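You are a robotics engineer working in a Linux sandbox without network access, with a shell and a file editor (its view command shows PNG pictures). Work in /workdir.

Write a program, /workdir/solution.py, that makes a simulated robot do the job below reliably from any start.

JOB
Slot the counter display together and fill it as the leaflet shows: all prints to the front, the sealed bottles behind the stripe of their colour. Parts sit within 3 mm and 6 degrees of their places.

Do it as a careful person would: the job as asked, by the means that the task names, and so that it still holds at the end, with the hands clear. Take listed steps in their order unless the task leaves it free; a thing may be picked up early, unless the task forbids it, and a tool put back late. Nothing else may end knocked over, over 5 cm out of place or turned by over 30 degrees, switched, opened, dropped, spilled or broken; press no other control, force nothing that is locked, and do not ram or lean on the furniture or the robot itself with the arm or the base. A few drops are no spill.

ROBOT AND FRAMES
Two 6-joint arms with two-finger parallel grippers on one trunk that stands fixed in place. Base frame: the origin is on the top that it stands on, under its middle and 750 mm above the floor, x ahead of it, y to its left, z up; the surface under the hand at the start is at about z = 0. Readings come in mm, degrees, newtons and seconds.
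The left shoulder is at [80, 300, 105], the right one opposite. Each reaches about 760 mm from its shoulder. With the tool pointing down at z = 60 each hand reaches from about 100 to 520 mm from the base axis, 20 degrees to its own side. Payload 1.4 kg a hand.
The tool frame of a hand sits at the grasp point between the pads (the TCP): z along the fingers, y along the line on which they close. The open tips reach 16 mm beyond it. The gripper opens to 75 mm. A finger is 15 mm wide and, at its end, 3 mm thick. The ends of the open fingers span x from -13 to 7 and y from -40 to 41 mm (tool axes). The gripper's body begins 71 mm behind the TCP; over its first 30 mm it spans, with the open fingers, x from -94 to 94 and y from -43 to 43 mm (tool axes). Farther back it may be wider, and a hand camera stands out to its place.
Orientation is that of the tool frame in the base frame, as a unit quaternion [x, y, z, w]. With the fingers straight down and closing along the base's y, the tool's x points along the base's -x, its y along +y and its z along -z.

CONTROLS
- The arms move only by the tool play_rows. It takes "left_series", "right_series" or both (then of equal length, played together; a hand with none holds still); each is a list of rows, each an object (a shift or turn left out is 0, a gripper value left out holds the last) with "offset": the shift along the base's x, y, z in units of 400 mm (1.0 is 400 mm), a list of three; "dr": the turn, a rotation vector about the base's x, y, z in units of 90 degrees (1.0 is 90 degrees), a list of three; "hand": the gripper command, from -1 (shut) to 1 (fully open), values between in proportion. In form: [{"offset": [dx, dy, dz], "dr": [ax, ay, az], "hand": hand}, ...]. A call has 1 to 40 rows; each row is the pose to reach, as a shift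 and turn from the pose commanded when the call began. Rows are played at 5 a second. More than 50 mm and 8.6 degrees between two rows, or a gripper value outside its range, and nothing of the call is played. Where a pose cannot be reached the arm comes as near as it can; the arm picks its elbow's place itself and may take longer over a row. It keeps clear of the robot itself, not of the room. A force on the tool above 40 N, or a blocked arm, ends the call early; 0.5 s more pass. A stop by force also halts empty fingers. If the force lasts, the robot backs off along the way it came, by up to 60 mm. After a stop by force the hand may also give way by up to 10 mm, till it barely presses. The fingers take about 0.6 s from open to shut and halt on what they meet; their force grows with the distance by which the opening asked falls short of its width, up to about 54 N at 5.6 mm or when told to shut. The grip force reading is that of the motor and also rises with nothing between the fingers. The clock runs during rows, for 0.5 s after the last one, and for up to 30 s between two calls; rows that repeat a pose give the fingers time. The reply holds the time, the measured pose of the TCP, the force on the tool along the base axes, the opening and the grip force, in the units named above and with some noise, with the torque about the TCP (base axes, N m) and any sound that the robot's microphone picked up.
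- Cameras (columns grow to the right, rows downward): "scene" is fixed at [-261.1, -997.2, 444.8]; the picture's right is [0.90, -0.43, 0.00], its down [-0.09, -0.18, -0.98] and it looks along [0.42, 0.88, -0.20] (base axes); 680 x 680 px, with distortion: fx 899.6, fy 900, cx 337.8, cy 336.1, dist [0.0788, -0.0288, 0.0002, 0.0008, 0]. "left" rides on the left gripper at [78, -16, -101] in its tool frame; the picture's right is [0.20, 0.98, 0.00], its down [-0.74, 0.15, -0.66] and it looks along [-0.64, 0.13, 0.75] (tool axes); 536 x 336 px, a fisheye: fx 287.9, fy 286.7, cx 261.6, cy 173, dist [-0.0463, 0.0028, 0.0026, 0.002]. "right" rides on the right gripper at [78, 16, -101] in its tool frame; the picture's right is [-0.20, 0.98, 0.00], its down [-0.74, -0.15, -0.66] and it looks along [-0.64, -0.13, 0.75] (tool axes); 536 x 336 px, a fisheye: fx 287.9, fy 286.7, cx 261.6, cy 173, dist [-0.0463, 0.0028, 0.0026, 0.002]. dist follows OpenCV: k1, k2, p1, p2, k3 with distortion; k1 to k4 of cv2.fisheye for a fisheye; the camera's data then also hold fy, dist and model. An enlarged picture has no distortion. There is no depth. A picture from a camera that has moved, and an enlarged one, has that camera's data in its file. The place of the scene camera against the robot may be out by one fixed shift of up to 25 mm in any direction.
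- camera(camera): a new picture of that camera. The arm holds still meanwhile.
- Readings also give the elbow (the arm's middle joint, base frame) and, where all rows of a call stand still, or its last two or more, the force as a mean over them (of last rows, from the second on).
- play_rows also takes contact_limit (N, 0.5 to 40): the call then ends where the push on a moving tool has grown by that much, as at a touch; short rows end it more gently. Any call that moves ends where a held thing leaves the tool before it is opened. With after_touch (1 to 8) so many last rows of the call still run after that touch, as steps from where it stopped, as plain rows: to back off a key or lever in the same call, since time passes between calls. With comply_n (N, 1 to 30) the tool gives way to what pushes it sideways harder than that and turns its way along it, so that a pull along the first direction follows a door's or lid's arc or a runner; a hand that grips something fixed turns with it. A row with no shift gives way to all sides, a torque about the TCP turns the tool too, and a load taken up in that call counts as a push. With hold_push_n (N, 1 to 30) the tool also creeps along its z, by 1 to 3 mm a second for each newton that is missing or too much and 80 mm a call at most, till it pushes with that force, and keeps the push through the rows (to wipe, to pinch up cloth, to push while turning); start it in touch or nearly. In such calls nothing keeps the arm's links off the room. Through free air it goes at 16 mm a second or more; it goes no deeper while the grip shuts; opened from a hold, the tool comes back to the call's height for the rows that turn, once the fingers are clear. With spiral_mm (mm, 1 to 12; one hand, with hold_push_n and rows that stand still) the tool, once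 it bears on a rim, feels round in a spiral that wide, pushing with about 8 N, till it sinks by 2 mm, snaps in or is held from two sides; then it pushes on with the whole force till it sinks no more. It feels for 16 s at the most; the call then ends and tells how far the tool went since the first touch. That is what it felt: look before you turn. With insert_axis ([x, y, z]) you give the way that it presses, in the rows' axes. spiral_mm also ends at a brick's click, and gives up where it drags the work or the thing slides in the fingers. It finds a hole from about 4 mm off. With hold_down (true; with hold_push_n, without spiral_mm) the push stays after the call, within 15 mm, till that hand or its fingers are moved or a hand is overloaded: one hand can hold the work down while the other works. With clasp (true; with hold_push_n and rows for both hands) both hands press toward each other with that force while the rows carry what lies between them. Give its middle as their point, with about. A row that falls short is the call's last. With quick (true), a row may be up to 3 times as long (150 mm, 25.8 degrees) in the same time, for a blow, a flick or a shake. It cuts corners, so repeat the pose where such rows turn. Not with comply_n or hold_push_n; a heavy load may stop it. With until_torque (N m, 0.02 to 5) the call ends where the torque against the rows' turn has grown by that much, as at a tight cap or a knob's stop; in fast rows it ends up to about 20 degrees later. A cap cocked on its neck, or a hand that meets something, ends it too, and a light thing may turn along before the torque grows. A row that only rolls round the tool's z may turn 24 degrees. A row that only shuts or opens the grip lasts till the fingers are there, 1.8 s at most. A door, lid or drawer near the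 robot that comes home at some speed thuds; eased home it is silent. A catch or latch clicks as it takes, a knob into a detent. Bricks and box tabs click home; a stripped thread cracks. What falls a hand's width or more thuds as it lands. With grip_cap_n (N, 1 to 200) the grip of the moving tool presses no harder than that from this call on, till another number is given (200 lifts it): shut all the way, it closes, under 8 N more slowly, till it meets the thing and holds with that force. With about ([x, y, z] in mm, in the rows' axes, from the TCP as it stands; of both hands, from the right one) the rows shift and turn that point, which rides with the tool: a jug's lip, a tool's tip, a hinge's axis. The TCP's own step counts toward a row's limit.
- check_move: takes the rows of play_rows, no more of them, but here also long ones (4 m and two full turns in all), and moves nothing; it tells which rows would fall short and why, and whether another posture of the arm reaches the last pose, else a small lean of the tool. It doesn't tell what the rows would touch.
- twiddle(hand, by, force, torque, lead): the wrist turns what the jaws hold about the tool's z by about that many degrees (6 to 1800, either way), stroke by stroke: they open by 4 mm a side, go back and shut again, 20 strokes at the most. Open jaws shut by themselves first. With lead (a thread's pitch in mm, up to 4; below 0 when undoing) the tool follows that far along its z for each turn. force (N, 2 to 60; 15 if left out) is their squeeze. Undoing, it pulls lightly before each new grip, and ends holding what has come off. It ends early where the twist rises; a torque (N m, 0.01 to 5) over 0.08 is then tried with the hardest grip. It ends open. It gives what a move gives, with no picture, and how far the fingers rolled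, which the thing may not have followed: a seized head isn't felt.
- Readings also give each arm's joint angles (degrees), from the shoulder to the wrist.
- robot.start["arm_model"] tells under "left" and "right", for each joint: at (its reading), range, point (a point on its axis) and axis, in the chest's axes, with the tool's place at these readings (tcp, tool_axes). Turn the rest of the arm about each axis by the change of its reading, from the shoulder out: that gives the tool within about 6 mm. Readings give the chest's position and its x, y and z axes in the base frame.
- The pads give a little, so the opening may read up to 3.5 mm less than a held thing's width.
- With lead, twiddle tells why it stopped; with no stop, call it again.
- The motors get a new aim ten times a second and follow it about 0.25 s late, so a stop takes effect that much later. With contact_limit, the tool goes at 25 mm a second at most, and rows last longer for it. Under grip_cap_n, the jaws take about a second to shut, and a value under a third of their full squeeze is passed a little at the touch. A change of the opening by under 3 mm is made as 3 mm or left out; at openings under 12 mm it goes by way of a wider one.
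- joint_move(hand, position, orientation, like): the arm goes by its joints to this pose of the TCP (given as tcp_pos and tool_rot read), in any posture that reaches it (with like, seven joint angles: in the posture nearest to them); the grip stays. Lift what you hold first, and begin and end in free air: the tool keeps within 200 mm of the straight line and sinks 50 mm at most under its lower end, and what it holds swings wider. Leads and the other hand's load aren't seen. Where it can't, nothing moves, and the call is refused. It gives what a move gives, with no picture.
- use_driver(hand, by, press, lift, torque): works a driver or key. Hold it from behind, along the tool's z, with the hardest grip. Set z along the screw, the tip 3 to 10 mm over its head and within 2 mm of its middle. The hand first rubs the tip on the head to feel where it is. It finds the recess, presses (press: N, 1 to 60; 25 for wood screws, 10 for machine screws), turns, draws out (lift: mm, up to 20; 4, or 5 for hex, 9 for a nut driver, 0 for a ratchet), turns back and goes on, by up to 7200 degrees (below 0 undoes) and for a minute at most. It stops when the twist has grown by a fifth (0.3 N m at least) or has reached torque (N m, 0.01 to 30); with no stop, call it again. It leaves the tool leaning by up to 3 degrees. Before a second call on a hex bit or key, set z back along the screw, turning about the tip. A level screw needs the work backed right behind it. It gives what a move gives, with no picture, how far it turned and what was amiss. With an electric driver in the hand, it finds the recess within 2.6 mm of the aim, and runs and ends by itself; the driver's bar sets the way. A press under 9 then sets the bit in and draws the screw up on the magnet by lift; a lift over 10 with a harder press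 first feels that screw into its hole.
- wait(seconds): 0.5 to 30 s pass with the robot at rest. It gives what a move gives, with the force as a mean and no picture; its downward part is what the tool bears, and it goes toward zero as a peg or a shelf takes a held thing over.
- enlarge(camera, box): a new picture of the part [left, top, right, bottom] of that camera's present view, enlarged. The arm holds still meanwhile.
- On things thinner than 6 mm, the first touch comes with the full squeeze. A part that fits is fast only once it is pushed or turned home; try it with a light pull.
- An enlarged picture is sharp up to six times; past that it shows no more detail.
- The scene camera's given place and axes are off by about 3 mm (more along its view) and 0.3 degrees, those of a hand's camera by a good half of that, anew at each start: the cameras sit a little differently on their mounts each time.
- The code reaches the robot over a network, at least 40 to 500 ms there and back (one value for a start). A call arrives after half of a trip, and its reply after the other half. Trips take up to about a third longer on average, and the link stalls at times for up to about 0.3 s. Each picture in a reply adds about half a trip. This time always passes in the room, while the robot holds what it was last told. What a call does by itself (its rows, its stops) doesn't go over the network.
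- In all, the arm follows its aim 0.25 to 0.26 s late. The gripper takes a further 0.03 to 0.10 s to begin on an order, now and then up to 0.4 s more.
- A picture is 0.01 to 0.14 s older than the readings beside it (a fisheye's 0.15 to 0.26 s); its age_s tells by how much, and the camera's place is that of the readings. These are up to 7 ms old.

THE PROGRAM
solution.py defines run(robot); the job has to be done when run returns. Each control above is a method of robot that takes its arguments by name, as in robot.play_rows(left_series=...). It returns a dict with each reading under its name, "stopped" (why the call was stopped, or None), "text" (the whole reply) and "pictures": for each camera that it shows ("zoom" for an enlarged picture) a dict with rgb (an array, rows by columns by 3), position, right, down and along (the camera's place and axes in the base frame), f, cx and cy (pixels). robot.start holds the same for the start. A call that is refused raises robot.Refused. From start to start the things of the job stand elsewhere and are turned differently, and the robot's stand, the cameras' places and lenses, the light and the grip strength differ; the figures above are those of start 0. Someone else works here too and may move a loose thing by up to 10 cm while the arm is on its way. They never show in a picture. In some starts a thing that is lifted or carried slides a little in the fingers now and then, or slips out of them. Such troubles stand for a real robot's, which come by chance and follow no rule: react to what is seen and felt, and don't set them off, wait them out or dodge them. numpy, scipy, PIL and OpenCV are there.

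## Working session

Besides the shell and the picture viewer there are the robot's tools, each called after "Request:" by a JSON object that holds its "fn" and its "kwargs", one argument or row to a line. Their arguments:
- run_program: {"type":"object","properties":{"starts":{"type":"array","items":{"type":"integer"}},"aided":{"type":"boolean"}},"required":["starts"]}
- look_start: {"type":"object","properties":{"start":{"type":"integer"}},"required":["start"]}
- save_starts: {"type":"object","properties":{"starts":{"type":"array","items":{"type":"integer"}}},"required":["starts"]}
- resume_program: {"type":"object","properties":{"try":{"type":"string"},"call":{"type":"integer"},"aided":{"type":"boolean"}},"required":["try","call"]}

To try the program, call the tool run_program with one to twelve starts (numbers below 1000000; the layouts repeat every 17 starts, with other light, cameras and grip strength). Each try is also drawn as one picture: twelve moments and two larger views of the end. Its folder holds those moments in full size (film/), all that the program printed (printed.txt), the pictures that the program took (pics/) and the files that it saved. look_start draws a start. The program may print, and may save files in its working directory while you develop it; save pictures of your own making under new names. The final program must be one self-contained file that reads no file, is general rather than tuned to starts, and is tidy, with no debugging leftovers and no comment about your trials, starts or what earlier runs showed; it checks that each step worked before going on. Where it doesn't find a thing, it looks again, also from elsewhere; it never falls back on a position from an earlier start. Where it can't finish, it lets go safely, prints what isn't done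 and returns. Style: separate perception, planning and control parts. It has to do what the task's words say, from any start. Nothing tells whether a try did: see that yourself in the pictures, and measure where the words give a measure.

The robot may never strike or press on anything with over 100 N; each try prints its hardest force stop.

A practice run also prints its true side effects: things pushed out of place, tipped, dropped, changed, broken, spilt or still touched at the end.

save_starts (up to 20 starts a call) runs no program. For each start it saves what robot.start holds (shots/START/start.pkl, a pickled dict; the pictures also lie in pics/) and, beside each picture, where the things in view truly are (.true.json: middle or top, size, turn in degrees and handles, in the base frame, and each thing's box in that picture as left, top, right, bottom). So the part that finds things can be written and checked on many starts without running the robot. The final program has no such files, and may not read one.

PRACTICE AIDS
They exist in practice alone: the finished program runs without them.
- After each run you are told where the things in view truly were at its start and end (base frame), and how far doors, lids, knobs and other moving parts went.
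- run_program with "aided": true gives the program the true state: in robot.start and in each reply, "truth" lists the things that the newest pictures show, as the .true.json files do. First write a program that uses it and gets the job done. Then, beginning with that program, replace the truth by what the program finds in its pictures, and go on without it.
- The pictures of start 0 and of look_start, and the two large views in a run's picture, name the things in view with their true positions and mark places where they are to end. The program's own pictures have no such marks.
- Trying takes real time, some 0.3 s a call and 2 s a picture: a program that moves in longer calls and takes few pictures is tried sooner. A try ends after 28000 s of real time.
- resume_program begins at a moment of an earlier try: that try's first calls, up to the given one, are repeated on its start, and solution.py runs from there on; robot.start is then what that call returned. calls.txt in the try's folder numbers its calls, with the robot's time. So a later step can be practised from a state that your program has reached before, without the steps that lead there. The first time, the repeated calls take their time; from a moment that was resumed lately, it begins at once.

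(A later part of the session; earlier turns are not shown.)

```bash
cd /workdir && wc -l src/*.py && cat src/6a_kin.py src/6b_plans.py
```

```text
  179 src/1_geom.py
  202 src/2_things.py
   68 src/3_view.py
  188 src/4_edges.py
   83 src/4b_bottles.py
  242 src/5_scene.py
  114 src/6a_kin.py
  166 src/6b_plans.py
  182 src/7_arm.py
  403 src/8_job.py
 1827 total


# ======================================================================================
# Planning
# ======================================================================================

JOINTS = [0, 1, 3, 4, 5, 6]


class Kinematics:
    """An arm's joints, and how its true tool and camera lie against their readings."""

    # How far these errors may go: the joints' zeros, their bending, the camera's mount, the tool's place at rest.
    SPREADS = np.r_[[2.0] * 6, 0.3, 0.3, 1.0, 1.0, [1.7] * 3, [0.2] * 3, [4.0] * 3]

    def __init__(self, start, side):
        model, chest = start["arm_model"][side], np.round(start["chest position"])
        self.rest, self.limits = np.array(model["at"])[JOINTS], np.array(model["range"])[JOINTS]
        self.points, self.axes = np.array(model["point"])[JOINTS] + chest, unit(np.array(model["axis"])[JOINTS])
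        self.tool = pose(Rotation.from_matrix(np.transpose(model["tool_axes"])).as_matrix(), model["tcp"] + chest)
        self.set_errors(np.zeros(len(self.SPREADS)))

    def set_errors(self, errors):
        self.errors = errors
        self.mount_error = small_pose(errors[10:16])
        self.displacement = shift(*errors[16:] + (self.tool - self.forward(self.rest + self.misreading(self.rest)))[:3, 3])

    def chain(self, angles):
        """The tool's pose, and a point and the direction of each joint's axis."""
        link, points, axes = np.eye(4), [], []
        for point, axis, angle in zip(self.points, self.axes, angles - self.rest):
            points.append(apply(link, point))
            axes.append(link[:3, :3] @ axis)
            rotation = turn(axis * angle)
            link = link @ pose(rotation, point - rotation @ point)
        return link @ self.tool, np.array(points), np.array(axes)

    def forward(self, angles):
        return self.chain(angles)[0]

    def jacobian(self, angles, tip=np.eye(4)):
        tool, points, axes = self.chain(angles)
        tool = tool @ tip
        return tool, np.vstack([np.radians(np.cross(axes, tool[:3, 3] - points)).T, axes.T])

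    def solve(self, goal, angles, tip=np.eye(4)):
        """The readings at which the tool truly is at the goal or, where a limit forbids that, leans least about tip."""
        low, high = self.limits[:, 0] + (2.5, 2.5, 30, 2.5, 2.5, 2.5), self.limits[:, 1] - 2.5
        angles, weights = np.clip(angles, low, high), np.array([1, 1, 1, 0.1, 0.1, 0.1])
        goal, misreading = inverse(self.displacement) @ goal @ tip, self.misreading(angles)
        for _ in range(40):
            tool, slope = self.jacobian(angles + misreading, tip)
            error, slope = difference(goal, tool) * weights, slope * weights[:, None]
            step = np.linalg.lstsq(slope, error, rcond=None)[0]
            held = (angles >= high) & (step > 0) | (angles <= low) & (step < 0)
            if held.any():
                step = np.linalg.lstsq(slope * ~held, error, rcond=None)[0]
            longest = np.abs(step).max()
            angles = np.clip(angles + step * 12 / max(longest, 12), low, high)
            if longest < 0.02:
                break
            if longest > 0.5:
                misreading = self.misreading(angles)
        return angles

    def reach(self, goal):
        """By how many mm and degrees the tool misses a goal that it is sent to, and where the wrist then is."""
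        angles = self.solve(goal, self.rest)
        return np.linalg.norm(difference(self.true_forward(angles), goal)), self.chain(angles)[1][4]

    def weight_torques(self, angles):
        tool, points, axes = self.chain(angles)
        centres = np.array([points[1:3].mean(axis=0), points[2:4].mean(axis=0), points[4], points[5],
                            apply(tool, (-10, 0, -95))])
        weights = np.outer([1.4, 1.0, 0.45, 0.4, 0.65], -9.8e-3 * Z)
        return np.array([np.cross(centres[k - 1:] - points[k], weights[k - 1:]).sum(axis=0) @ axes[k] for k in range(1, 5)])

    def misreading(self, angles):
        """True joint angles less the read ones."""
        return self.errors[:6] + np.r_[0, self.errors[6:10] * self.weight_torques(angles), 0]

    def true_forward(self, angles):
        return self.displacement @ self.forward(angles + self.misreading(angles))

    def true_tool(self, angles, read):
        return self.true_forward(angles) @ inverse(self.forward(angles)) @ read

    def true_camera(self, angles, read):
        return self.true_tool(angles, read) @ self.mount_error


# The joint angles, the camera's read pose, a thing, and that thing's pose before the camera.
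Sighting = namedtuple("Sighting", "angles read thing seen")


def calibrate(kinematics, sightings, known=()):
    """Fits the arm's errors so that the things seen stand level on the table, each in one place.

    The places of the known things are kept; those of the others are fitted too. Returns each sighting's misfit.
    """
    free = list(dict.fromkeys(sighting.thing for sighting in sightings if sighting.thing not in known))
    count = len(kinematics.SPREADS)

    def residuals(x):
        kinematics.set_errors(x[:count])
        for thing, place in zip(free, x[count:].reshape(-1, 3)):
            thing.home = thing.offset = flat_pose(*place)
        misses = [difference(thing.pose @ inverse(seen), kinematics.true_camera(angles, read))
                  for angles, read, thing, seen in sightings]
        return np.r_[np.ravel(np.array(misses) / (1, 1, 1, 0.3, 0.3, 0.3)), x[:count] / kinematics.SPREADS]

    start = np.concatenate([kinematics.errors] + [(*thing.pose[:2, 3], yaw_of(thing.pose)) for thing in free])
    best = least_squares(residuals, start, loss="soft_l1", f_scale=2.0, max_nfev=12).x
    return np.linalg.norm(residuals(best)[:-count].reshape(-1, 6), axis=1)


SAFE_HEIGHT = 170.0      # the open fingers pass over the bottles at this height

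# Where the hands look from, given from the base (left hand) and from the rack (right hand).
LEFT_STATIONS = [tool_pose((35, -110, 150), -90, 15), tool_pose((5, -50, 150), -80),
                 tool_pose((35, -10, 170), 0, 25), tool_pose((5, 55, 145))]
RIGHT_STATIONS = [tool_pose((-40, -110, 175), 60, 10), tool_pose((-70, -50, 165), 20, 10),
                  tool_pose((-20, -60, 150), 90, 15), tool_pose((60, -120, 170), 90, 40)]

SEARCH_STATIONS = [tool_pose((290, 215, SAFE_HEIGHT)), tool_pose((290, 90, 215), -30, 15),
                   tool_pose((260, 320, SAFE_HEIGHT), 0, 10), tool_pose((380, 230, SAFE_HEIGHT), -50, 10)]
HIGH_SEARCH_STATIONS = [tool_pose((290, 420, 270), -60), tool_pose((290, 120, 270), 30), tool_pose((170, 120, 270))]


def gate(height, attitude=np.eye(4), depth=10):
    """The places, from a part's seat, over a slot's mouth at that height and inside it."""
    return shift(z=height + 3.5) @ attitude, shift(z=height - depth) @ attitude


def left_corner_first(inward):
    """The sign tilted in its own plane about its left corner, which is set a little toward the middle.

    It leans back a little, so that it clears the side boards.
    """
    return shift(inward - 64.5) @ pose(turn(-X) @ turn(-Y * 6)) @ shift(64.5)


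# How a part goes in: the tool's pose on it, the places (from its seat) that it passes on its way down,
# the slots that it has to enter, its play once it is in, the tool's way off it, how closely it is aimed,
# and its pose on the seat as it is let go.
Plan = namedtuple("Plan", "grasp way gates play away within home", defaults=[shift(z=30), 0.8, np.eye(4)])
SIDE_PLAN = Plan(tool_pose((-4, 0, 58), 0, 20), [shift(z=52)], [gate(40)], (0.4, 0.4, 0.3, 0.8, 0.3, 0.4))
SHORT_PLAN = Plan(tool_pose((-26, 0, 44), 0, 15), [shift(z=62)], [gate(50), gate(25), gate(8)],
                  (0.4, 0.4, 0.3, 1.5, 0.5, 0.4))
PLANS = {
    "left side board": SIDE_PLAN,
    "right side board": SIDE_PLAN,
    "long divider": Plan(tool_pose((-5, 0, 43), 0, 10), [flat_pose(0, 0, 20, 85), flat_pose(0, 0, 20, 16)], [gate(8)],
                         (0.4, 0.4, 0.3, 8, 0.3, 0.3)),
    "left short divider": SHORT_PLAN,
    "right short divider": SHORT_PLAN,
    "front board": Plan(tool_pose((-8, 0, 45), 0, 12), [shift(0, -4, 62), shift(0, -4, 46)], [gate(40)],
                        (0.4, 0.4, 0.3, 0.8, 0.3, 0.4)),
}
FRAME = list(PLANS)
PLANS["sign"] = Plan(tool_pose((40, 0, 160), 180, 70), [shift(0, 14, 62), shift(0, 4, 50) @ left_corner_first(2.7)],
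                     [gate(40, left_corner_first(2.7), 13), (shift(z=32) @ left_corner_first(0.6), shift(-0.5, 0, 27))],
                     (0.4, 0.4, 0.3, 1, 0.3, 0.4), shift(0, -60, 20))
LEANING = pose(turn(X * 4.5))        # holding the ticket so, the gripper clears the bottles
PLANS["price ticket"] = Plan(tool_pose((0, 0, 37)), [shift(0, -4, 20) @ LEANING], [gate(8, LEANING)],
                             (1, 0.4, 0.3, 4, 0.3, 0.5), home=LEANING)
BOTTLE_PLAN = Plan(None, [], [gate(72), gate(42)], (1, 1, 0.3, 0.3, 0.3, 1), shift(z=42), 1.2)
STRIPE_STATION = tool_pose((-75, 0, 130), 0, 5)
SIGN_STATIONS = [tool_pose((-40, 135, 200), -29, 45), tool_pose((40, 190, 185), -50, 25),
                 tool_pose((137, 170, 175), -84, 10), tool_pose((137, 72, 150), -84, 7)]
WAY_TO_FRONT = [tool_pose((x, y, 175), -90) for x, y in ((135, 130), (-100, 130), (-100, -60))]
BOTTLE_STATIONS = [tool_pose((40, 120, 175), 10, 10), tool_pose((80, 110, 170), 80, 10), tool_pose((-63, 120, 185), 50, 5)]
MORE_BOTTLE_STATIONS = [tool_pose((120, 20, 175), 10, 15), tool_pose((130, 170, 175), 30, 20),
                        tool_pose((20, 220, 175), 70, 20), tool_pose((-90, 130, 175), 85, 10)]
BOTTLE_GRIP = BOTTLE_HEIGHT - 6      # the height on a bottle at which it is taken
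HAND_POINTS = np.hstack([np.mgrid[-20:21:20, -35:36:70, -50:-29:20].reshape(3, -1),         # fingers, body, wrist
                         np.mgrid[-94:95:23.5, -45:46:22.5, -101:-70:30].reshape(3, -1),
                         np.mgrid[-40:81:30, -40:41:40, -191:-130:30].reshape(3, -1)]).T
AXIS_POINTS = np.linspace(0 * Z, BOTTLE_HEIGHT * Z, 9)
BY_COVER = tool_pose((0, 0, 107), 180, 55)     # the ways to take a fallen bottle, the handiest first
BY_BODY = [(flat_pose(0, 0, roll), tool_pose((0, 0, along), 180, lean) @ flat_pose(0, 0, flip))
           for roll in (0, 14, -14) for lean in (90, 75, 105) for along in (40, 20, 54) for flip in (0, 180)]
CARRY_HEIGHT = 158.0                 # a bottle's foot passes over the others at this height


def on_table(thing, z=0.0):
    return flat_pose(*thing.pose[:2, 3], yaw_of(thing.pose), z)


def raised(tool, height=SAFE_HEIGHT):
    return shift(z=max(height - tool[2, 3], 0)) @ tool


def astride_ticket(back):
    """The tool's pose, from the ticket's seat, with the fingertips on both sides of its top and so far behind it."""
    return shift(0, back, 29) @ pose(turn(X * 9)) @ tool_pose((0, 0, 13))


def bottle_grasp(kinematics, bottle, base):
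    """The tool's pose on a bottle with which the arm best reaches both it and, with its print in front, its seat."""
    def cost(heading, lean, flip):
        grasp = tool_pose((0, 0, BOTTLE_GRIP), heading, lean)
        stands = flat_pose(*bottle.pose[:2, 3], yaw_of(bottle.pose) + flip, bottle.pose[2, 3])
        goals = (shift(z=12) @ stands @ grasp, shift(z=60) @ base @ bottle.seat @ grasp)
        return sum(hindrance(kinematics, goal, base) for goal in goals) + abs(heading) / 40 + lean / 30

    options = [(heading, lean, flip) for heading in (-40, -20, 0, 20, 40) for lean in (8, 18) for flip in (0, 180)
               if abs(wrap(yaw_of(bottle.pose) + flip + heading - bearing(kinematics, bottle.waist))) < 105]
    heading, lean, flip = min(options, key=lambda option: cost(*option))
    return tool_pose((0, 0, BOTTLE_GRIP), heading, lean), flip


def bearing(kinematics, point):
    """The heading from an arm's shoulder to a point."""
    x, y = point[:2] - kinematics.points[0, :2]
    return np.degrees(np.arctan2(y, x))


def overhead(kinematics, point, back=0.0, height=190.0):
    """The tool's pose over a point, or so far short of it, with the wrist unturned."""
    return flat_pose(*point[:2], bearing(kinematics, point)) @ tool_pose((-back, 0, height))


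def clearance(points, bottles):
    """How far the points keep from the axes of the bottles."""
    axes = [apply(bottle.pose, AXIS_POINTS) for bottle in bottles]
    return min((np.linalg.norm(points[:, None] - axis, axis=2).min() for axis in axes), default=np.inf)


def hindrance(kinematics, tool, base, bottles=()):
    """How far the arm misses a pose, and how far it reaches into the room of something else.

    The room is that of the display, the leaflet behind it, the wall to its left, the table and the bottles.
    """
    miss, wrist = kinematics.reach(tool)
    points = apply(tool, HAND_POINTS)
    x, y, z = apply(inverse(base), np.vstack([points, wrist + 35 * Y])).T
    display, leaflet = np.min([75 - np.abs(x), 88 - np.abs(y), 150 - z], axis=0), np.minimum(x - 220 - 0.3 * z, 135 - y)
    return miss + max(np.max([display, leaflet, y - 350, 20 - z]), 30 - clearance(points, bottles), 0)


def amid(places):
    """The middle of the places that lie close together."""
    distances = np.linalg.norm(places - np.mean(places, axis=0), axis=1)
    return np.mean(np.array(places)[distances <= max(100, distances.min())], axis=0)


def righting(kinematics, bottle, base, others, middle):
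    """The two moves that stand a fallen bottle up, each with the tool's pose on it, its width there, and its goal.

    It is first laid across the arm near the middle of the tray, so that the hand can get at its cover from the end.
    """
    def cost(grasp, *goals):
        tools = [goal @ grasp @ shift(z=back) for goal in goals for back in (0, -35)]
        return max(hindrance(kinematics, tool, base, others) for tool in tools)

    def laid_and_stood(aside, across):
        place = shift(*middle + aside * X)
        heading = bearing(kinematics, place[:3, 3])
        return place @ lying(heading + across) @ shift(z=15), place @ flat_pose(0, 0, heading + 180)

    def awkwardness(laid, stood):
        return cost(BY_COVER, laid, stood) + max(50 - clearance(apply(laid, AXIS_POINTS), others), 0)

    options = [laid_and_stood(aside, across) for aside in (0, 25, -25, 50, -50) for across in (-60, -70, -50, 60)]
    laid, stood = handiest(options, lambda option: awkwardness(*option))
    roll, grasp = handiest(BY_BODY, lambda option: cost(option[1], bottle.pose @ option[0], laid))
    if max(cost(grasp, bottle.pose @ roll, laid), awkwardness(laid, stood)) > 20:
        return []
    return [(roll @ grasp, 2 * LABEL_RADIUS, laid @ inverse(roll)), (BY_COVER, Bottle.thickness, stood)]


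def handiest(options, cost):
    """The cheapest of the options; of those that cost about the same, the first."""
    return options[np.argmin([cost(option) + 0.1 * k for k, option in enumerate(options)])]


def facing(bottle, grasp):
    """The tool's pose, turned as in that grasp, from which its camera sees the whole of a fallen bottle."""
    return bottle.pose @ grasp @ shift(*apply(inverse(grasp), 60 * Z) - (-25, 0, 115))
```

```bash
cd /workdir && cat src/7_arm.py
```

```text
# ======================================================================================
# Control
# ======================================================================================

class Trouble(Exception):
    """A step could not be done."""


class Moved(Trouble):
    """The base or the rack is not where it was."""

    def __init__(self, thing):
        super().__init__(f"the {thing.name} is not where it was")
        self.thing = thing


class Slipped(Trouble):
    """A held part has left the fingers."""


class Stuck(Trouble):
    """A step cannot be started again."""


class Arm:
    """One arm with its gripper and camera. All poses given to it and read from it are true ones."""

    FRICTION = np.array([0.25, 0.15, 0.52, 0.31, 0.28, 0.3])   # degrees by which a joint stops short of its aim
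    LOAD_FRICTION = np.array([0, 0.06, 0, 0.15, 0.1, 0])       # and so much more for each N m that it bears
    BACKLASH = np.array([0.15, 0, 0, 0, 0, 0.07])              # degrees by which a link trails its motor

    def __init__(self, robot, side):
        self.robot, self.side = robot, side
        self.kinematics = Kinematics(robot.start, side)
        self.lens = View(robot.start["pictures"][side])
        self.hand = Gripper()
        self.aim = self.read_pose(robot.start)                   # the pose last commanded, as it would be read
        self.mount = inverse(self.aim) @ self.lens.read_pose
        self.angles = self.wanted = np.array(robot.start[side + "_joint angles"])[JOINTS]
        self.sag = np.zeros(6)                                   # by how much each joint's aim has to lead at rest
        self.tip = np.eye(4)                                     # the point of the tool or its load that leads
        self.load, self.load_opening = None, 0.0
        self.taken_at = self.taken_from = None                   # where the tool and its load were at the grip
        self.take(robot.start)

    @property
    def tool(self):
        return self.hand.pose

    def read_pose(self, reply):
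        return pose(Rotation.from_quat(reply[self.side + "_tool_rot"]).as_matrix(), reply[self.side + "_tcp_pos"])

    def take(self, reply):
        """Takes in the readings of a reply."""
        motors, read = np.array(reply[self.side + "_joint angles"])[JOINTS], self.read_pose(reply)
        tool, slope = self.kinematics.jacobian(motors)
        self.motors = motors + np.linalg.solve(slope.T @ slope + 4 * np.eye(6), slope.T @ difference(read, tool))
        self.angles = np.clip(self.angles, self.motors - self.BACKLASH, self.motors + self.BACKLASH)
        self.opening = reply[self.side + "_opening"]
        self.hand.shape = gripper_shape(self.opening)
        self.locate(read @ self.mount)

    def locate(self, read_camera):
        kinematics = self.kinematics
        self.read_camera = kinematics.forward(self.angles) @ inverse(kinematics.forward(self.motors)) @ read_camera
        self.camera = kinematics.true_camera(self.angles, self.read_camera)
        self.hand.offset = kinematics.true_tool(self.angles, self.read_camera @ inverse(self.mount))

    def look(self, points=None):
        """A picture: the whole view, or an enlarged part of it that holds the given points."""
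        if points is None:
            picture = self.robot.camera(camera=self.side)["pictures"][self.side]
        else:
            size = np.array([self.lens.width, self.lens.height])
            pixels = np.clip(self.lens.project(apply(inverse(self.camera), points)), 0, size)
            side = int(np.clip(np.ptp(pixels, axis=0).max() + 24, 100, size.min()))
            corner = np.clip((pixels.min(axis=0) + pixels.max(axis=0) - side) / 2, 0, size - side).astype(int)
            picture = self.robot.enlarge(camera=self.side, box=np.r_[corner, corner + side].tolist())["pictures"]["zoom"]
        view = View(picture)
        self.locate(view.read_pose)
        view.pose, view.hand = self.camera, copy(self.hand)
        return view

    def play(self, aims, opening=None, **options):
        """Commands the poses, one a row. Returns whether they were played to the end."""
        for first in range(0, len(aims), 40):
            part = aims[first:first + 40]
            rows = [{"offset": list(six[:3] / 400), "dr": list(six[3:] / 90)}
                    for six in (difference(aim, self.aim) for aim in part)]
            if opening is not None:
                rows[0]["hand"] = float(np.clip(opening / 37.5 - 1, -1, 1))
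            reply = self.robot.play_rows(**{self.side + "_series": rows}, **options)
            self.take(reply)
            self.aim = self.read_pose(reply) if reply["stopped"] else part[-1]
            if self.load is not None and self.opening < self.load_opening / 2:
                self.load.put(*self.taken_from)
                self.load, self.tip = None, np.eye(4)
                raise Slipped("it slipped out of the fingers")
            if reply["stopped"]:
                return False
            if any("out of reach" in key for key in reply):
                self.rest_here(reply)
                return False
        return True

    def rest_here(self, reply):
        """After rows that fell short, makes the pose reached the pose commanded."""
        try:
            self.take(self.robot.joint_move(hand=self.side, position=reply[self.side + "_tcp_pos"],
                                            orientation=reply[self.side + "_tool_rot"]))
        except self.robot.Refused:
            pass
        self.aim = self.read_pose(reply)

    def move(self, *goals, step=35.0, opening=None, **options):
        """Goes through the goals along straight lines, by about step a row, each joint led against its friction."""
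        kinematics = self.kinematics
        aims, last, angles, lead = [self.aim], self.tool @ self.tip, self.angles, np.zeros(6)
        for goal in goals:
            six = difference(goal @ self.tip, last)
            count = int(np.ceil(max(np.linalg.norm(six[:3]) / step, np.linalg.norm(six[3:]) / 6.5, 0.01)))
            for k in range(1, count + 1):
                between = moved(last, six * k / count) @ inverse(self.tip)
                before, angles = angles, kinematics.solve(between, angles, self.tip)
                lead = np.clip(lead + (angles - before) / 0.2, -1, 1)
                friction = self.FRICTION + self.LOAD_FRICTION * np.abs(np.r_[0, kinematics.weight_torques(angles), 0])
                aim = kinematics.forward(angles + self.sag + lead * (friction + self.BACKLASH))
                aims += rows_between(aims[-1], aim)
            last = goal @ self.tip
        self.wanted, self.angles = angles, angles - lead
        return self.play(aims[1:] + aims[-1:], opening, **options)

    def correct(self, goal, within=0.7, tries=1):
        """Moves again while the tool is off the goal that it was sent to, and learns the sag from the miss."""
        for _ in range(tries):
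            six = difference(self.kinematics.true_forward(self.wanted) @ self.tip, self.tool @ self.tip)
            if max(np.linalg.norm(six[:3]), 1.5 * np.linalg.norm(six[3:])) < within:
                return
            sag, before = self.sag, self.tool
            self.learn()
            self.move(goal)
            if np.linalg.norm((self.tool - before)[:3, 3]) < 0.15 * (np.linalg.norm(six[:3]) - 1):
                self.sag = sag       # the tool is held up by something
                return

    def learn(self):
        miss = self.wanted - self.angles
        self.sag = np.clip(self.sag + 0.6 * np.clip(miss, -0.8, 0.8), -1.3, 1.3)

    def set_fingers(self, opening, **options):
        self.play([self.aim] * 2, opening, **options)

    def grip(self, part):
        """Shuts the fingers on a part. Returns whether they hold something of its thickness; if not, they open again."""
        opening = self.opening
        self.set_fingers(0, grip_cap_n=part.squeeze)
        if self.opening < 0.35 or abs(self.opening + 1 - part.thickness) > 1 + part.thickness / 8:
            self.set_fingers(opening)
            return False
        self.load, self.load_opening = part, self.opening
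        self.taken_at, self.taken_from = self.tool, (part.carrier, part.offset, part.play)
        held = inverse(self.tool) @ part.pose
        part.taken = self.hand.flatten(held) if isinstance(part, Board) else held
        part.put(self.hand, part.taken, part.play)
        return True

    def release(self):
        self.load, self.tip = None, np.eye(4)
        self.set_fingers(self.load_opening + 12)

    def lead_with(self, part):
        """From now on the part's foot keeps to the way that is asked, where the tool cannot."""
        self.tip = shift(*(inverse(self.tool) @ part.pose)[:3, 3])


def rows_between(start, end):
    """Poses from start to end, no farther apart than a row may go."""
    six = difference(end, start)
    count = int(np.ceil(max(np.linalg.norm(six[:3]) / 48, np.linalg.norm(six[3:]) / 8.3, 0.01)))
    return [moved(start, six * k / count) for k in range(1, count + 1)]
```

```bash
cd /workdir && sed -n 1,420p src/8_job.py
```

```text
class Job:
    """The leaflet's steps."""

    def __init__(self, robot):
        self.left, self.right = Arm(robot, "left"), Arm(robot, "right")
        self.scene = Scene([self.left.hand, self.right.hand])
        self.base, self.rack, self.boards = self.scene.base, self.scene.rack, self.scene.boards
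        self.free_places = []      # where bottles have been taken from

    def steps(self):
        """The sign is taken up first because it stands in the way of the boards beside it."""
        steps = [("find the base and the rack", self.survey), ("take up the sign", self.take_sign)]
        steps += [("fit the " + name, partial(self.fit_board, self.boards[name])) for name in FRAME]
        steps += [(f"put in bottle {count + 1} of {CELLS}", self.fit_bottle) for count in range(CELLS)]
        return steps + [("fit the sign", self.fit_sign),
                        ("fit the price ticket", partial(self.fit_board, self.boards["price ticket"])),
                        ("stand the price ticket upright", self.right_ticket)]

    # ---- finding the base and the rack

    def survey(self):
        arm = self.left
        for each in (self.left, self.right):
            each.move(raised(each.tool))
        view = self.find([self.base, self.rack])
        self.calibrate(arm, [on_table(self.base) @ station for station in LEFT_STATIONS], view)
        view = arm.look()
        self.scene.update(view, [self.base])
        self.scene.note_white(view)

    def find(self, missing):
        """Searches from one station after another till the things are found. Returns the last picture."""
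        arm = self.left
        for station in HIGH_SEARCH_STATIONS if self.scene.bottles else SEARCH_STATIONS:
            arm.move(raised(arm.tool, station[2, 3]), station, opening=None if arm.load else 75)
            view = arm.look()
            missing = [root for root in missing if not self.scene.find(view, root)]
            if not missing:
                return view
        raise Trouble(f"the {missing[0].name} is not found")

    def calibrate(self, arm, stations, view=None, known=()):
        """Looks at the base and the rack from several stations, and learns the arm's errors from that."""
        sightings, misses = [], []
        for station in [None] * (view is not None) + stations:
            if station is not None:
                arm.move(station, opening=10)
                arm.learn()
                view = arm.look()
            for root in (self.rack, self.base) if known else (self.base, self.rack):
                seen = self.scene.sight(view, root, roughly=len(sightings) < 4)
                if seen is not None:
                    sightings.append(Sighting(arm.angles, arm.read_camera, root, seen))
                    misses = calibrate(arm.kinematics, sightings, known)
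                    arm.locate(view.read_pose)
                    view.pose = arm.camera
        agreeing = [sighting.thing for sighting, miss in zip(sightings, misses) if miss < 8]
        if len(agreeing) < 4 or agreeing.count(self.rack) < 2:
            arm.kinematics.set_errors(0 * arm.kinematics.errors)
            arm.locate(view.read_pose)
            raise Moved(self.rack)

    # ---- bringing a held part into its seat

    def tool_for(self, arm, part, place):
        """The tool's pose that brings a held part to a place given from its seat."""
        return self.base.pose @ part.seat @ place @ inverse(part.pose) @ arm.tool

    def place_of(self, part):
        return inverse(self.base.pose @ part.seat) @ part.pose

    def watch(self, arm, part, close=True):
        """Looks at a held part and the display, with the left hand's camera. Returns how well the display agrees."""
        around = np.vstack([apply(part.pose, part.foot * 1.2), apply(self.base.pose @ part.seat, part.foot * 1.2)])
        around = np.vstack([around + 25 * axis for axis in (X, -X, Y, -Y)])
        if isinstance(part, Bottle):
            around = np.vstack([around, apply(part.pose, part.shape.corners)])
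        agreement = self.scene.note_held(self.left.look(around if close else None), part, close)
        if isinstance(part, Bottle) or arm is self.right:
            arm.lead_with(part)
        return agreement

    def hover(self, arm, part, place, within):
        """Brings a held part to a place by sight."""
        for _ in range(5):
            goal = self.tool_for(arm, part, place)
            arm.move(goal, step=12)
            arm.correct(goal, within, 2)
            self.watch(arm, part)
            miss = np.abs(apply(self.place_of(part), part.foot) - apply(place, part.foot)).max(axis=0)
            if np.all(miss < (1.3 * within, within, 5)):
                return

    def pass_gate(self, arm, part, over, inside, within):
        """Lowers a held part into a slot. Where it lands on the rim, it starts again from against its slide."""
        bias = np.eye(4)
        for _ in range(6):
            self.hover(arm, part, bias @ over, within)
            before = self.place_of(part)[:3, 3]
            arm.move(self.tool_for(arm, part, bias @ inside), step=2.5)
            self.watch(arm, part)
            if np.max((apply(self.place_of(part), part.foot) - apply(inside, part.foot))[:, 2]) < 7:
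                return
            bias = shift(*np.clip(0.3 * (before - self.place_of(part)[:3, 3]), -1.2, 1.2)[:2])
        arm.move(shift(z=15) @ arm.tool, step=8)
        raise Trouble("it does not enter its slot")

    def lower(self, arm, part, plan):
        """Brings a held part down into its seat. Returns its place there, also where it drops the last of the way."""
        if self.watch(arm, part, close=False) < 0.2 and self.watch(arm, part, close=False) < 0.2:
            raise Moved(self.base)
        for place in plan.way:
            self.hover(arm, part, place, 2.0)
        self.pass_gate(arm, part, *plan.gates[0], plan.within)
        try:
            for over, inside in plan.gates[1:]:
                self.pass_gate(arm, part, over, inside, plan.within)
            for press in (5, 8, 11):
                arm.move(self.tool_for(arm, part, shift(z=-press) @ plan.home), step=5)
                self.watch(arm, part)
                if apply(self.place_of(part), part.foot)[:, 2].max() < 2:
                    break
            arm.move(self.tool_for(arm, part, shift(z=-1) @ plan.home))
        except Slipped:
            return shift(z=4)
        return self.place_of(part)

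    def sits(self, part, plan):
        """Looks whether a part that was let go sits in its place."""
        for points in (None, apply(part.pose, 1.2 * part.shape.corners)):
            view = self.left.look(points)
            self.scene.refit(view, self.scene.frame(but=part))
            self.scene.best_of(view, [part], [part.seat @ plan.home, part.offset], LET_GO)
            if np.abs(apply(self.place_of(part), part.foot) - part.foot).max() < 3.5:
                part.home, part.play = part.seat, np.array(plan.play, float)
                return True
        return False

    def put_in(self, arm, part, plan):
        """Puts a held part into its seat. Where it is then seen not to sit, it is taken again."""
        grasp = inverse(part.offset)
        for tries_left in (2, 1, 0):
            place = self.lower(arm, part, plan)
            arm.release()
            part.put(self.base, part.seat @ place, LET_GO)
            arm.move(plan.away @ arm.tool, step=12)
            if self.sits(part, plan):
                return
            if not tries_left or not self.grasp(arm, part, part.pose @ grasp):
                raise Stuck("it does not sit in its place")
            arm.move(shift(z=plan.gates[0][0][2, 3] - self.place_of(part)[2, 3]) @ arm.tool, step=7)

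    def grasp(self, arm, part, goal):
        """Goes the last of the way to a part and grips it. Returns whether it is held; if not, the hand goes back."""
        before = arm.tool
        arm.move(goal, step=8)
        arm.correct(goal, 1.2, 2)
        if not arm.grip(part):
            arm.move(before, step=12)
        return arm.load is part

    # ---- boards

    def pick(self, arm, board, approach):
        """Takes a board by its faces and draws it up out of the rack."""
        def goal():
            return on_table(board, board.pose[2, 3]) @ PLANS[board.name].grasp

        arm.move(approach @ goal(), opening=24)
        if self.scene.refit(arm.look(), self.scene.on(self.rack), COARSE) < 0.3:
            raise Moved(self.rack)
        near = moved(goal(), 0.2 * six_of(approach))
        arm.move(near, step=20)
        arm.correct(near, 1.5)
        self.scene.refit(arm.look(), self.scene.on(self.rack))
        held = goal()
        if not self.grasp(arm, board, held):
            arm.move(approach @ held, step=12)
            raise Trouble("the fingers missed it")
        arm.move(shift(z=28) @ held, step=7)

    def fit_board(self, board):
        arm, plan = self.left, PLANS[board.name]
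        if arm.load is None:
            arm.move(raised(arm.tool), raised(on_table(board) @ plan.grasp), opening=24)
            self.pick(arm, board, shift(z=55))
            arm.move(shift(0, 30, 70) @ arm.tool)
        start = self.tool_for(arm, board, plan.way[0])
        lift = shift(z=max(100 - self.place_of(board)[2, 3], 0))
        arm.move(lift @ arm.tool, shift(z=100 - plan.way[0][2, 3]) @ start, shift(z=6) @ start)
        self.put_in(arm, board, plan)

    def take_sign(self):
        arm = self.right
        self.left.move(raised(self.left.tool), on_table(self.base) @ LEFT_STATIONS[-1])
        self.calibrate(arm, [on_table(self.rack) @ station for station in RIGHT_STATIONS], known=(self.base, self.rack))
        self.pick(arm, self.boards["sign"], shift(y=-60))
        arm.move(shift(0, -150, 5) @ arm.tool, step=20)

    def fit_sign(self):
        """The right hand brings the sign, and the left one watches: first from afar, then from behind the display."""
        arm, sign, plan = self.right, self.boards["sign"], PLANS["sign"]
        if arm.load is None:
            raise Stuck("it is no longer in the hand")
        afar, *way_round = (on_table(self.base) @ station for station in SIGN_STATIONS)
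        self.left.move(raised(self.left.tool), afar, opening=2)
        if self.scene.refit(self.left.look(), self.scene.frame(), COARSE) < 0.2:
            raise Moved(self.base)
        waiting, start = arm.tool, shift(10, 0, 12) @ self.tool_for(arm, sign, plan.way[0])
        arm.move(shift(0, -200, 5) @ start, start, step=25)
        arm.correct(start, 2, 2)
        try:
            self.scene.find_sign(self.left.look())
            self.left.move(*way_round)
            self.put_in(arm, sign, plan)
        except Trouble:
            arm.move(shift(z=start[2, 3] - arm.tool[2, 3]) @ arm.tool, start, shift(0, -200, 5) @ start, waiting, step=15)
            raise
        arm.move(shift(30, -330, 30) @ arm.tool, step=25)
        self.left.move(*(on_table(self.base) @ station for station in WAY_TO_FRONT))

    def right_ticket(self):
        """The ticket has play enough to lean. Where it does, the fingers close loosely about its top to stand it up."""
        arm, ticket, bias = self.left, self.boards["price ticket"], 0.0
        for tried in range(7):
            seat = self.base.pose @ ticket.seat
            arm.move(shift(z=10) @ arm.tool, seat @ shift(0, -28, 25) @ astride_ticket(0), step=10, opening=20)
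            view = arm.look(apply(seat, ticket.shape.corners * (2.5, 40, 1)))
            self.scene.refit(view, self.scene.frame(but=ticket))
            lean = self.scene.note_lean(view, ticket)
            if -6 <= lean <= 3:
                arm.move(shift(-20, 0, 100) @ arm.tool)
                return
            bias += 0.7 * np.sign(lean) * (tried > 0)
            goal = self.base.pose @ ticket.seat @ astride_ticket(0.9 * np.sign(lean) + bias) @ inverse(arm.hand.pads)
            arm.move(shift(z=14) @ goal, goal, step=5)
            arm.correct(goal, 0.7, 2)
            for opening in (4.2, 20):
                arm.set_fingers(opening)
        raise Trouble("it leans")

    # ---- bottles

    def read_stripes(self):
        arm = self.left
        for lift in (0, 25):
            arm.move(raised(arm.tool), on_table(self.base, lift) @ STRIPE_STATION, opening=75)
            view = arm.look()
            self.scene.refit(view, self.scene.frame(), COARSE)
            if self.scene.note_stripes(view):
                return
        self.scene.stripes = {}
        raise Trouble("the stripes cannot be read")

    def find_bottles(self, stations):
        arm, views = self.left, []
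        for station in stations:
            arm.move(raised(arm.tool), on_table(self.base) @ station, opening=75)
            views.append(arm.look())
        self.scene.note_bottles(views)

    def look_at(self, bottle):
        return self.left.look(apply(bottle.pose, bottle.shape.corners * (1.8, 1.8, 1)))

    def set_down(self, bottle, place):
        """Stands the held bottle at a place outside the display, and lets go of it."""
        arm = self.left
        arm.move(shift(z=-3) @ place @ inverse(bottle.offset), step=4)
        arm.release()
        bottle.put(None, place, STANDING)
        arm.move(arm.tool @ shift(z=-45), step=12, opening=42)

    def stand_up(self, bottle):
        """Takes a fallen bottle by its cover and stands it on a free place. Returns whether that worked."""
        arm, kinematics = self.left, self.left.kinematics
        arm.move(raised(arm.tool), overhead(kinematics, bottle.waist, 70, SAFE_HEIGHT), opening=75)
        if self.scene.sight_bottle(self.look_at(bottle), bottle) < 0.35:
            return False
        others = [other for other in self.scene.loose_bottles() if other is not bottle]
        plan = self.free_places and righting(kinematics, bottle, self.base.pose, others, self.free_places)
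        if not plan:
            return False
        grasp, stand = plan
        arm.move(raised(facing(bottle, grasp)), facing(bottle, grasp), opening=55)
        if self.scene.sight_bottle(self.look_at(bottle), bottle) < 0.25:
            return False
        arm.move(bottle.pose @ grasp @ shift(z=-35), step=20, opening=40)
        arm.learn()
        if not self.grasp(arm, bottle, bottle.pose @ grasp):
            return False
        over = shift(z=15) @ stand @ grasp
        arm.move(shift(z=60) @ arm.tool, overhead(kinematics, arm.tool[:3, 3]), overhead(kinematics, stand[:3, 3]),
                 raised(over, 190), over, step=20)
        arm.correct(over, 1.5, 2)
        self.set_down(bottle, stand)
        arm.move(raised(arm.tool, 190), overhead(kinematics, bottle.waist, 40))
        return True

    def take_bottle(self, bottle):
        """Takes a standing bottle by its cover from above. Returns whether that worked."""
        arm, scene = self.left, self.scene
        arm.move(raised(arm.tool), overhead(arm.kinematics, bottle.waist, 40, 165) @ pose(turn(Y * -10)), opening=50)
        arm.learn()
        view = self.look_at(bottle)
        if scene.sight_bottle(view, bottle) < 0.4 or not scene.note_print(view, bottle):
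            return False
        grasp, flip = bottle_grasp(arm.kinematics, bottle, self.base.pose @ bottle.seat)
        bottle.offset = bottle.offset @ flat_pose(0, 0, flip)
        for height in (38, 14):
            goal = shift(z=height) @ on_table(bottle, bottle.pose[2, 3]) @ grasp
            arm.move(goal, step=15 if height < 20 else 35, opening=42)
            arm.correct(goal, 2)
            view = self.look_at(bottle)
            if scene.sight_bottle(view, bottle) < 0.25:
                return False
            scene.note_print(view, bottle)
        place = on_table(bottle, bottle.pose[2, 3])
        if not self.grasp(arm, bottle, place @ grasp):
            return False
        self.free_places.append(place[:3, 3])
        arm.lead_with(bottle)
        arm.move(shift(z=25) @ arm.tool, step=10)
        if scene.follow_bottle(self.look_at(bottle), bottle, COARSE) > 10:
            self.set_down(bottle, place)
            raise Trouble("it slides in the fingers")
        return True

    def fetch_bottle(self):
        for stations in (None, BOTTLE_STATIONS, BOTTLE_STATIONS, MORE_BOTTLE_STATIONS, MORE_BOTTLE_STATIONS):
            if stations:
                self.find_bottles(stations)
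            for bottle in self.scene.loose_bottles():
                if (not bottle.lies or self.stand_up(bottle)) and self.take_bottle(bottle):
                    return
        raise Trouble("no bottle is found that can be taken")

    def fit_bottle(self):
        arm = self.left
        if not self.scene.stripes:
            self.read_stripes()
        if arm.load is None:
            self.fetch_bottle()
        bottle = arm.load
        above = [self.tool_for(arm, bottle, shift(z=z)) for z in (CARRY_HEIGHT - TILE_TOP, 112)]
        arm.move(shift(z=CARRY_HEIGHT - bottle.pose[2, 3]) @ arm.tool, *above, step=25)
        self.put_in(arm, bottle, BOTTLE_PLAN)

    # ---- when things go wrong

    def attempt(self, step):
        """Does a step, and starts it again where it fails."""
        for tries_left in (2, 1, 0):
            try:
                return step()
            except Moved as moved_thing:
                if not tries_left:
                    raise
                self.find([moved_thing.thing])
            except Stuck:
                raise
            except Trouble:
                if not tries_left:
                    raise

    def put_back(self, arm):
        """Sets what a hand holds back where it was taken, feeling for its slot."""
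        over = shift(z=25) @ arm.taken_at
        height = max(arm.tool[2, 3] + 20, over[2, 3] + (125 if arm is self.left else 5))
        arm.move(*(shift(z=height - tool[2, 3]) @ tool for tool in (arm.tool, over)), step=20)
        for aside in (0, 1.5, -1.5, 3, -3):
            arm.move(over @ shift(y=aside), step=20)
            arm.correct(over @ shift(y=aside), 0.8, 3)
            arm.move(arm.taken_at @ shift(y=aside), step=4)
            if arm.tool[2, 3] < arm.taken_at[2, 3] + 9:
                break
        arm.release()
        arm.move((shift(z=60) if arm is self.left else shift(0, -150, 20)) @ arm.tool, step=15)

    def stand_down(self):
        """Empties the hands and lifts them clear."""
        for arm in (self.left, self.right):
            try:
                if arm.load is not None:
                    self.put_back(arm)
                arm.move(raised(arm.tool))
            except Trouble as trouble:
                print(f"Could not empty the {arm.side} hand: {trouble}.")


def run(robot):
    job = Job(robot)
    steps = job.steps()
    for done, (name, step) in enumerate(steps):
        try:
            job.attempt(step)
        except (Trouble, robot.Refused) as trouble:
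            print(f"Could not {name}: {trouble}.")
            job.stand_down()
            print("Not done:", "; ".join(name for name, _ in steps[done:]))
            return
    print("The display is put together and filled.")
```

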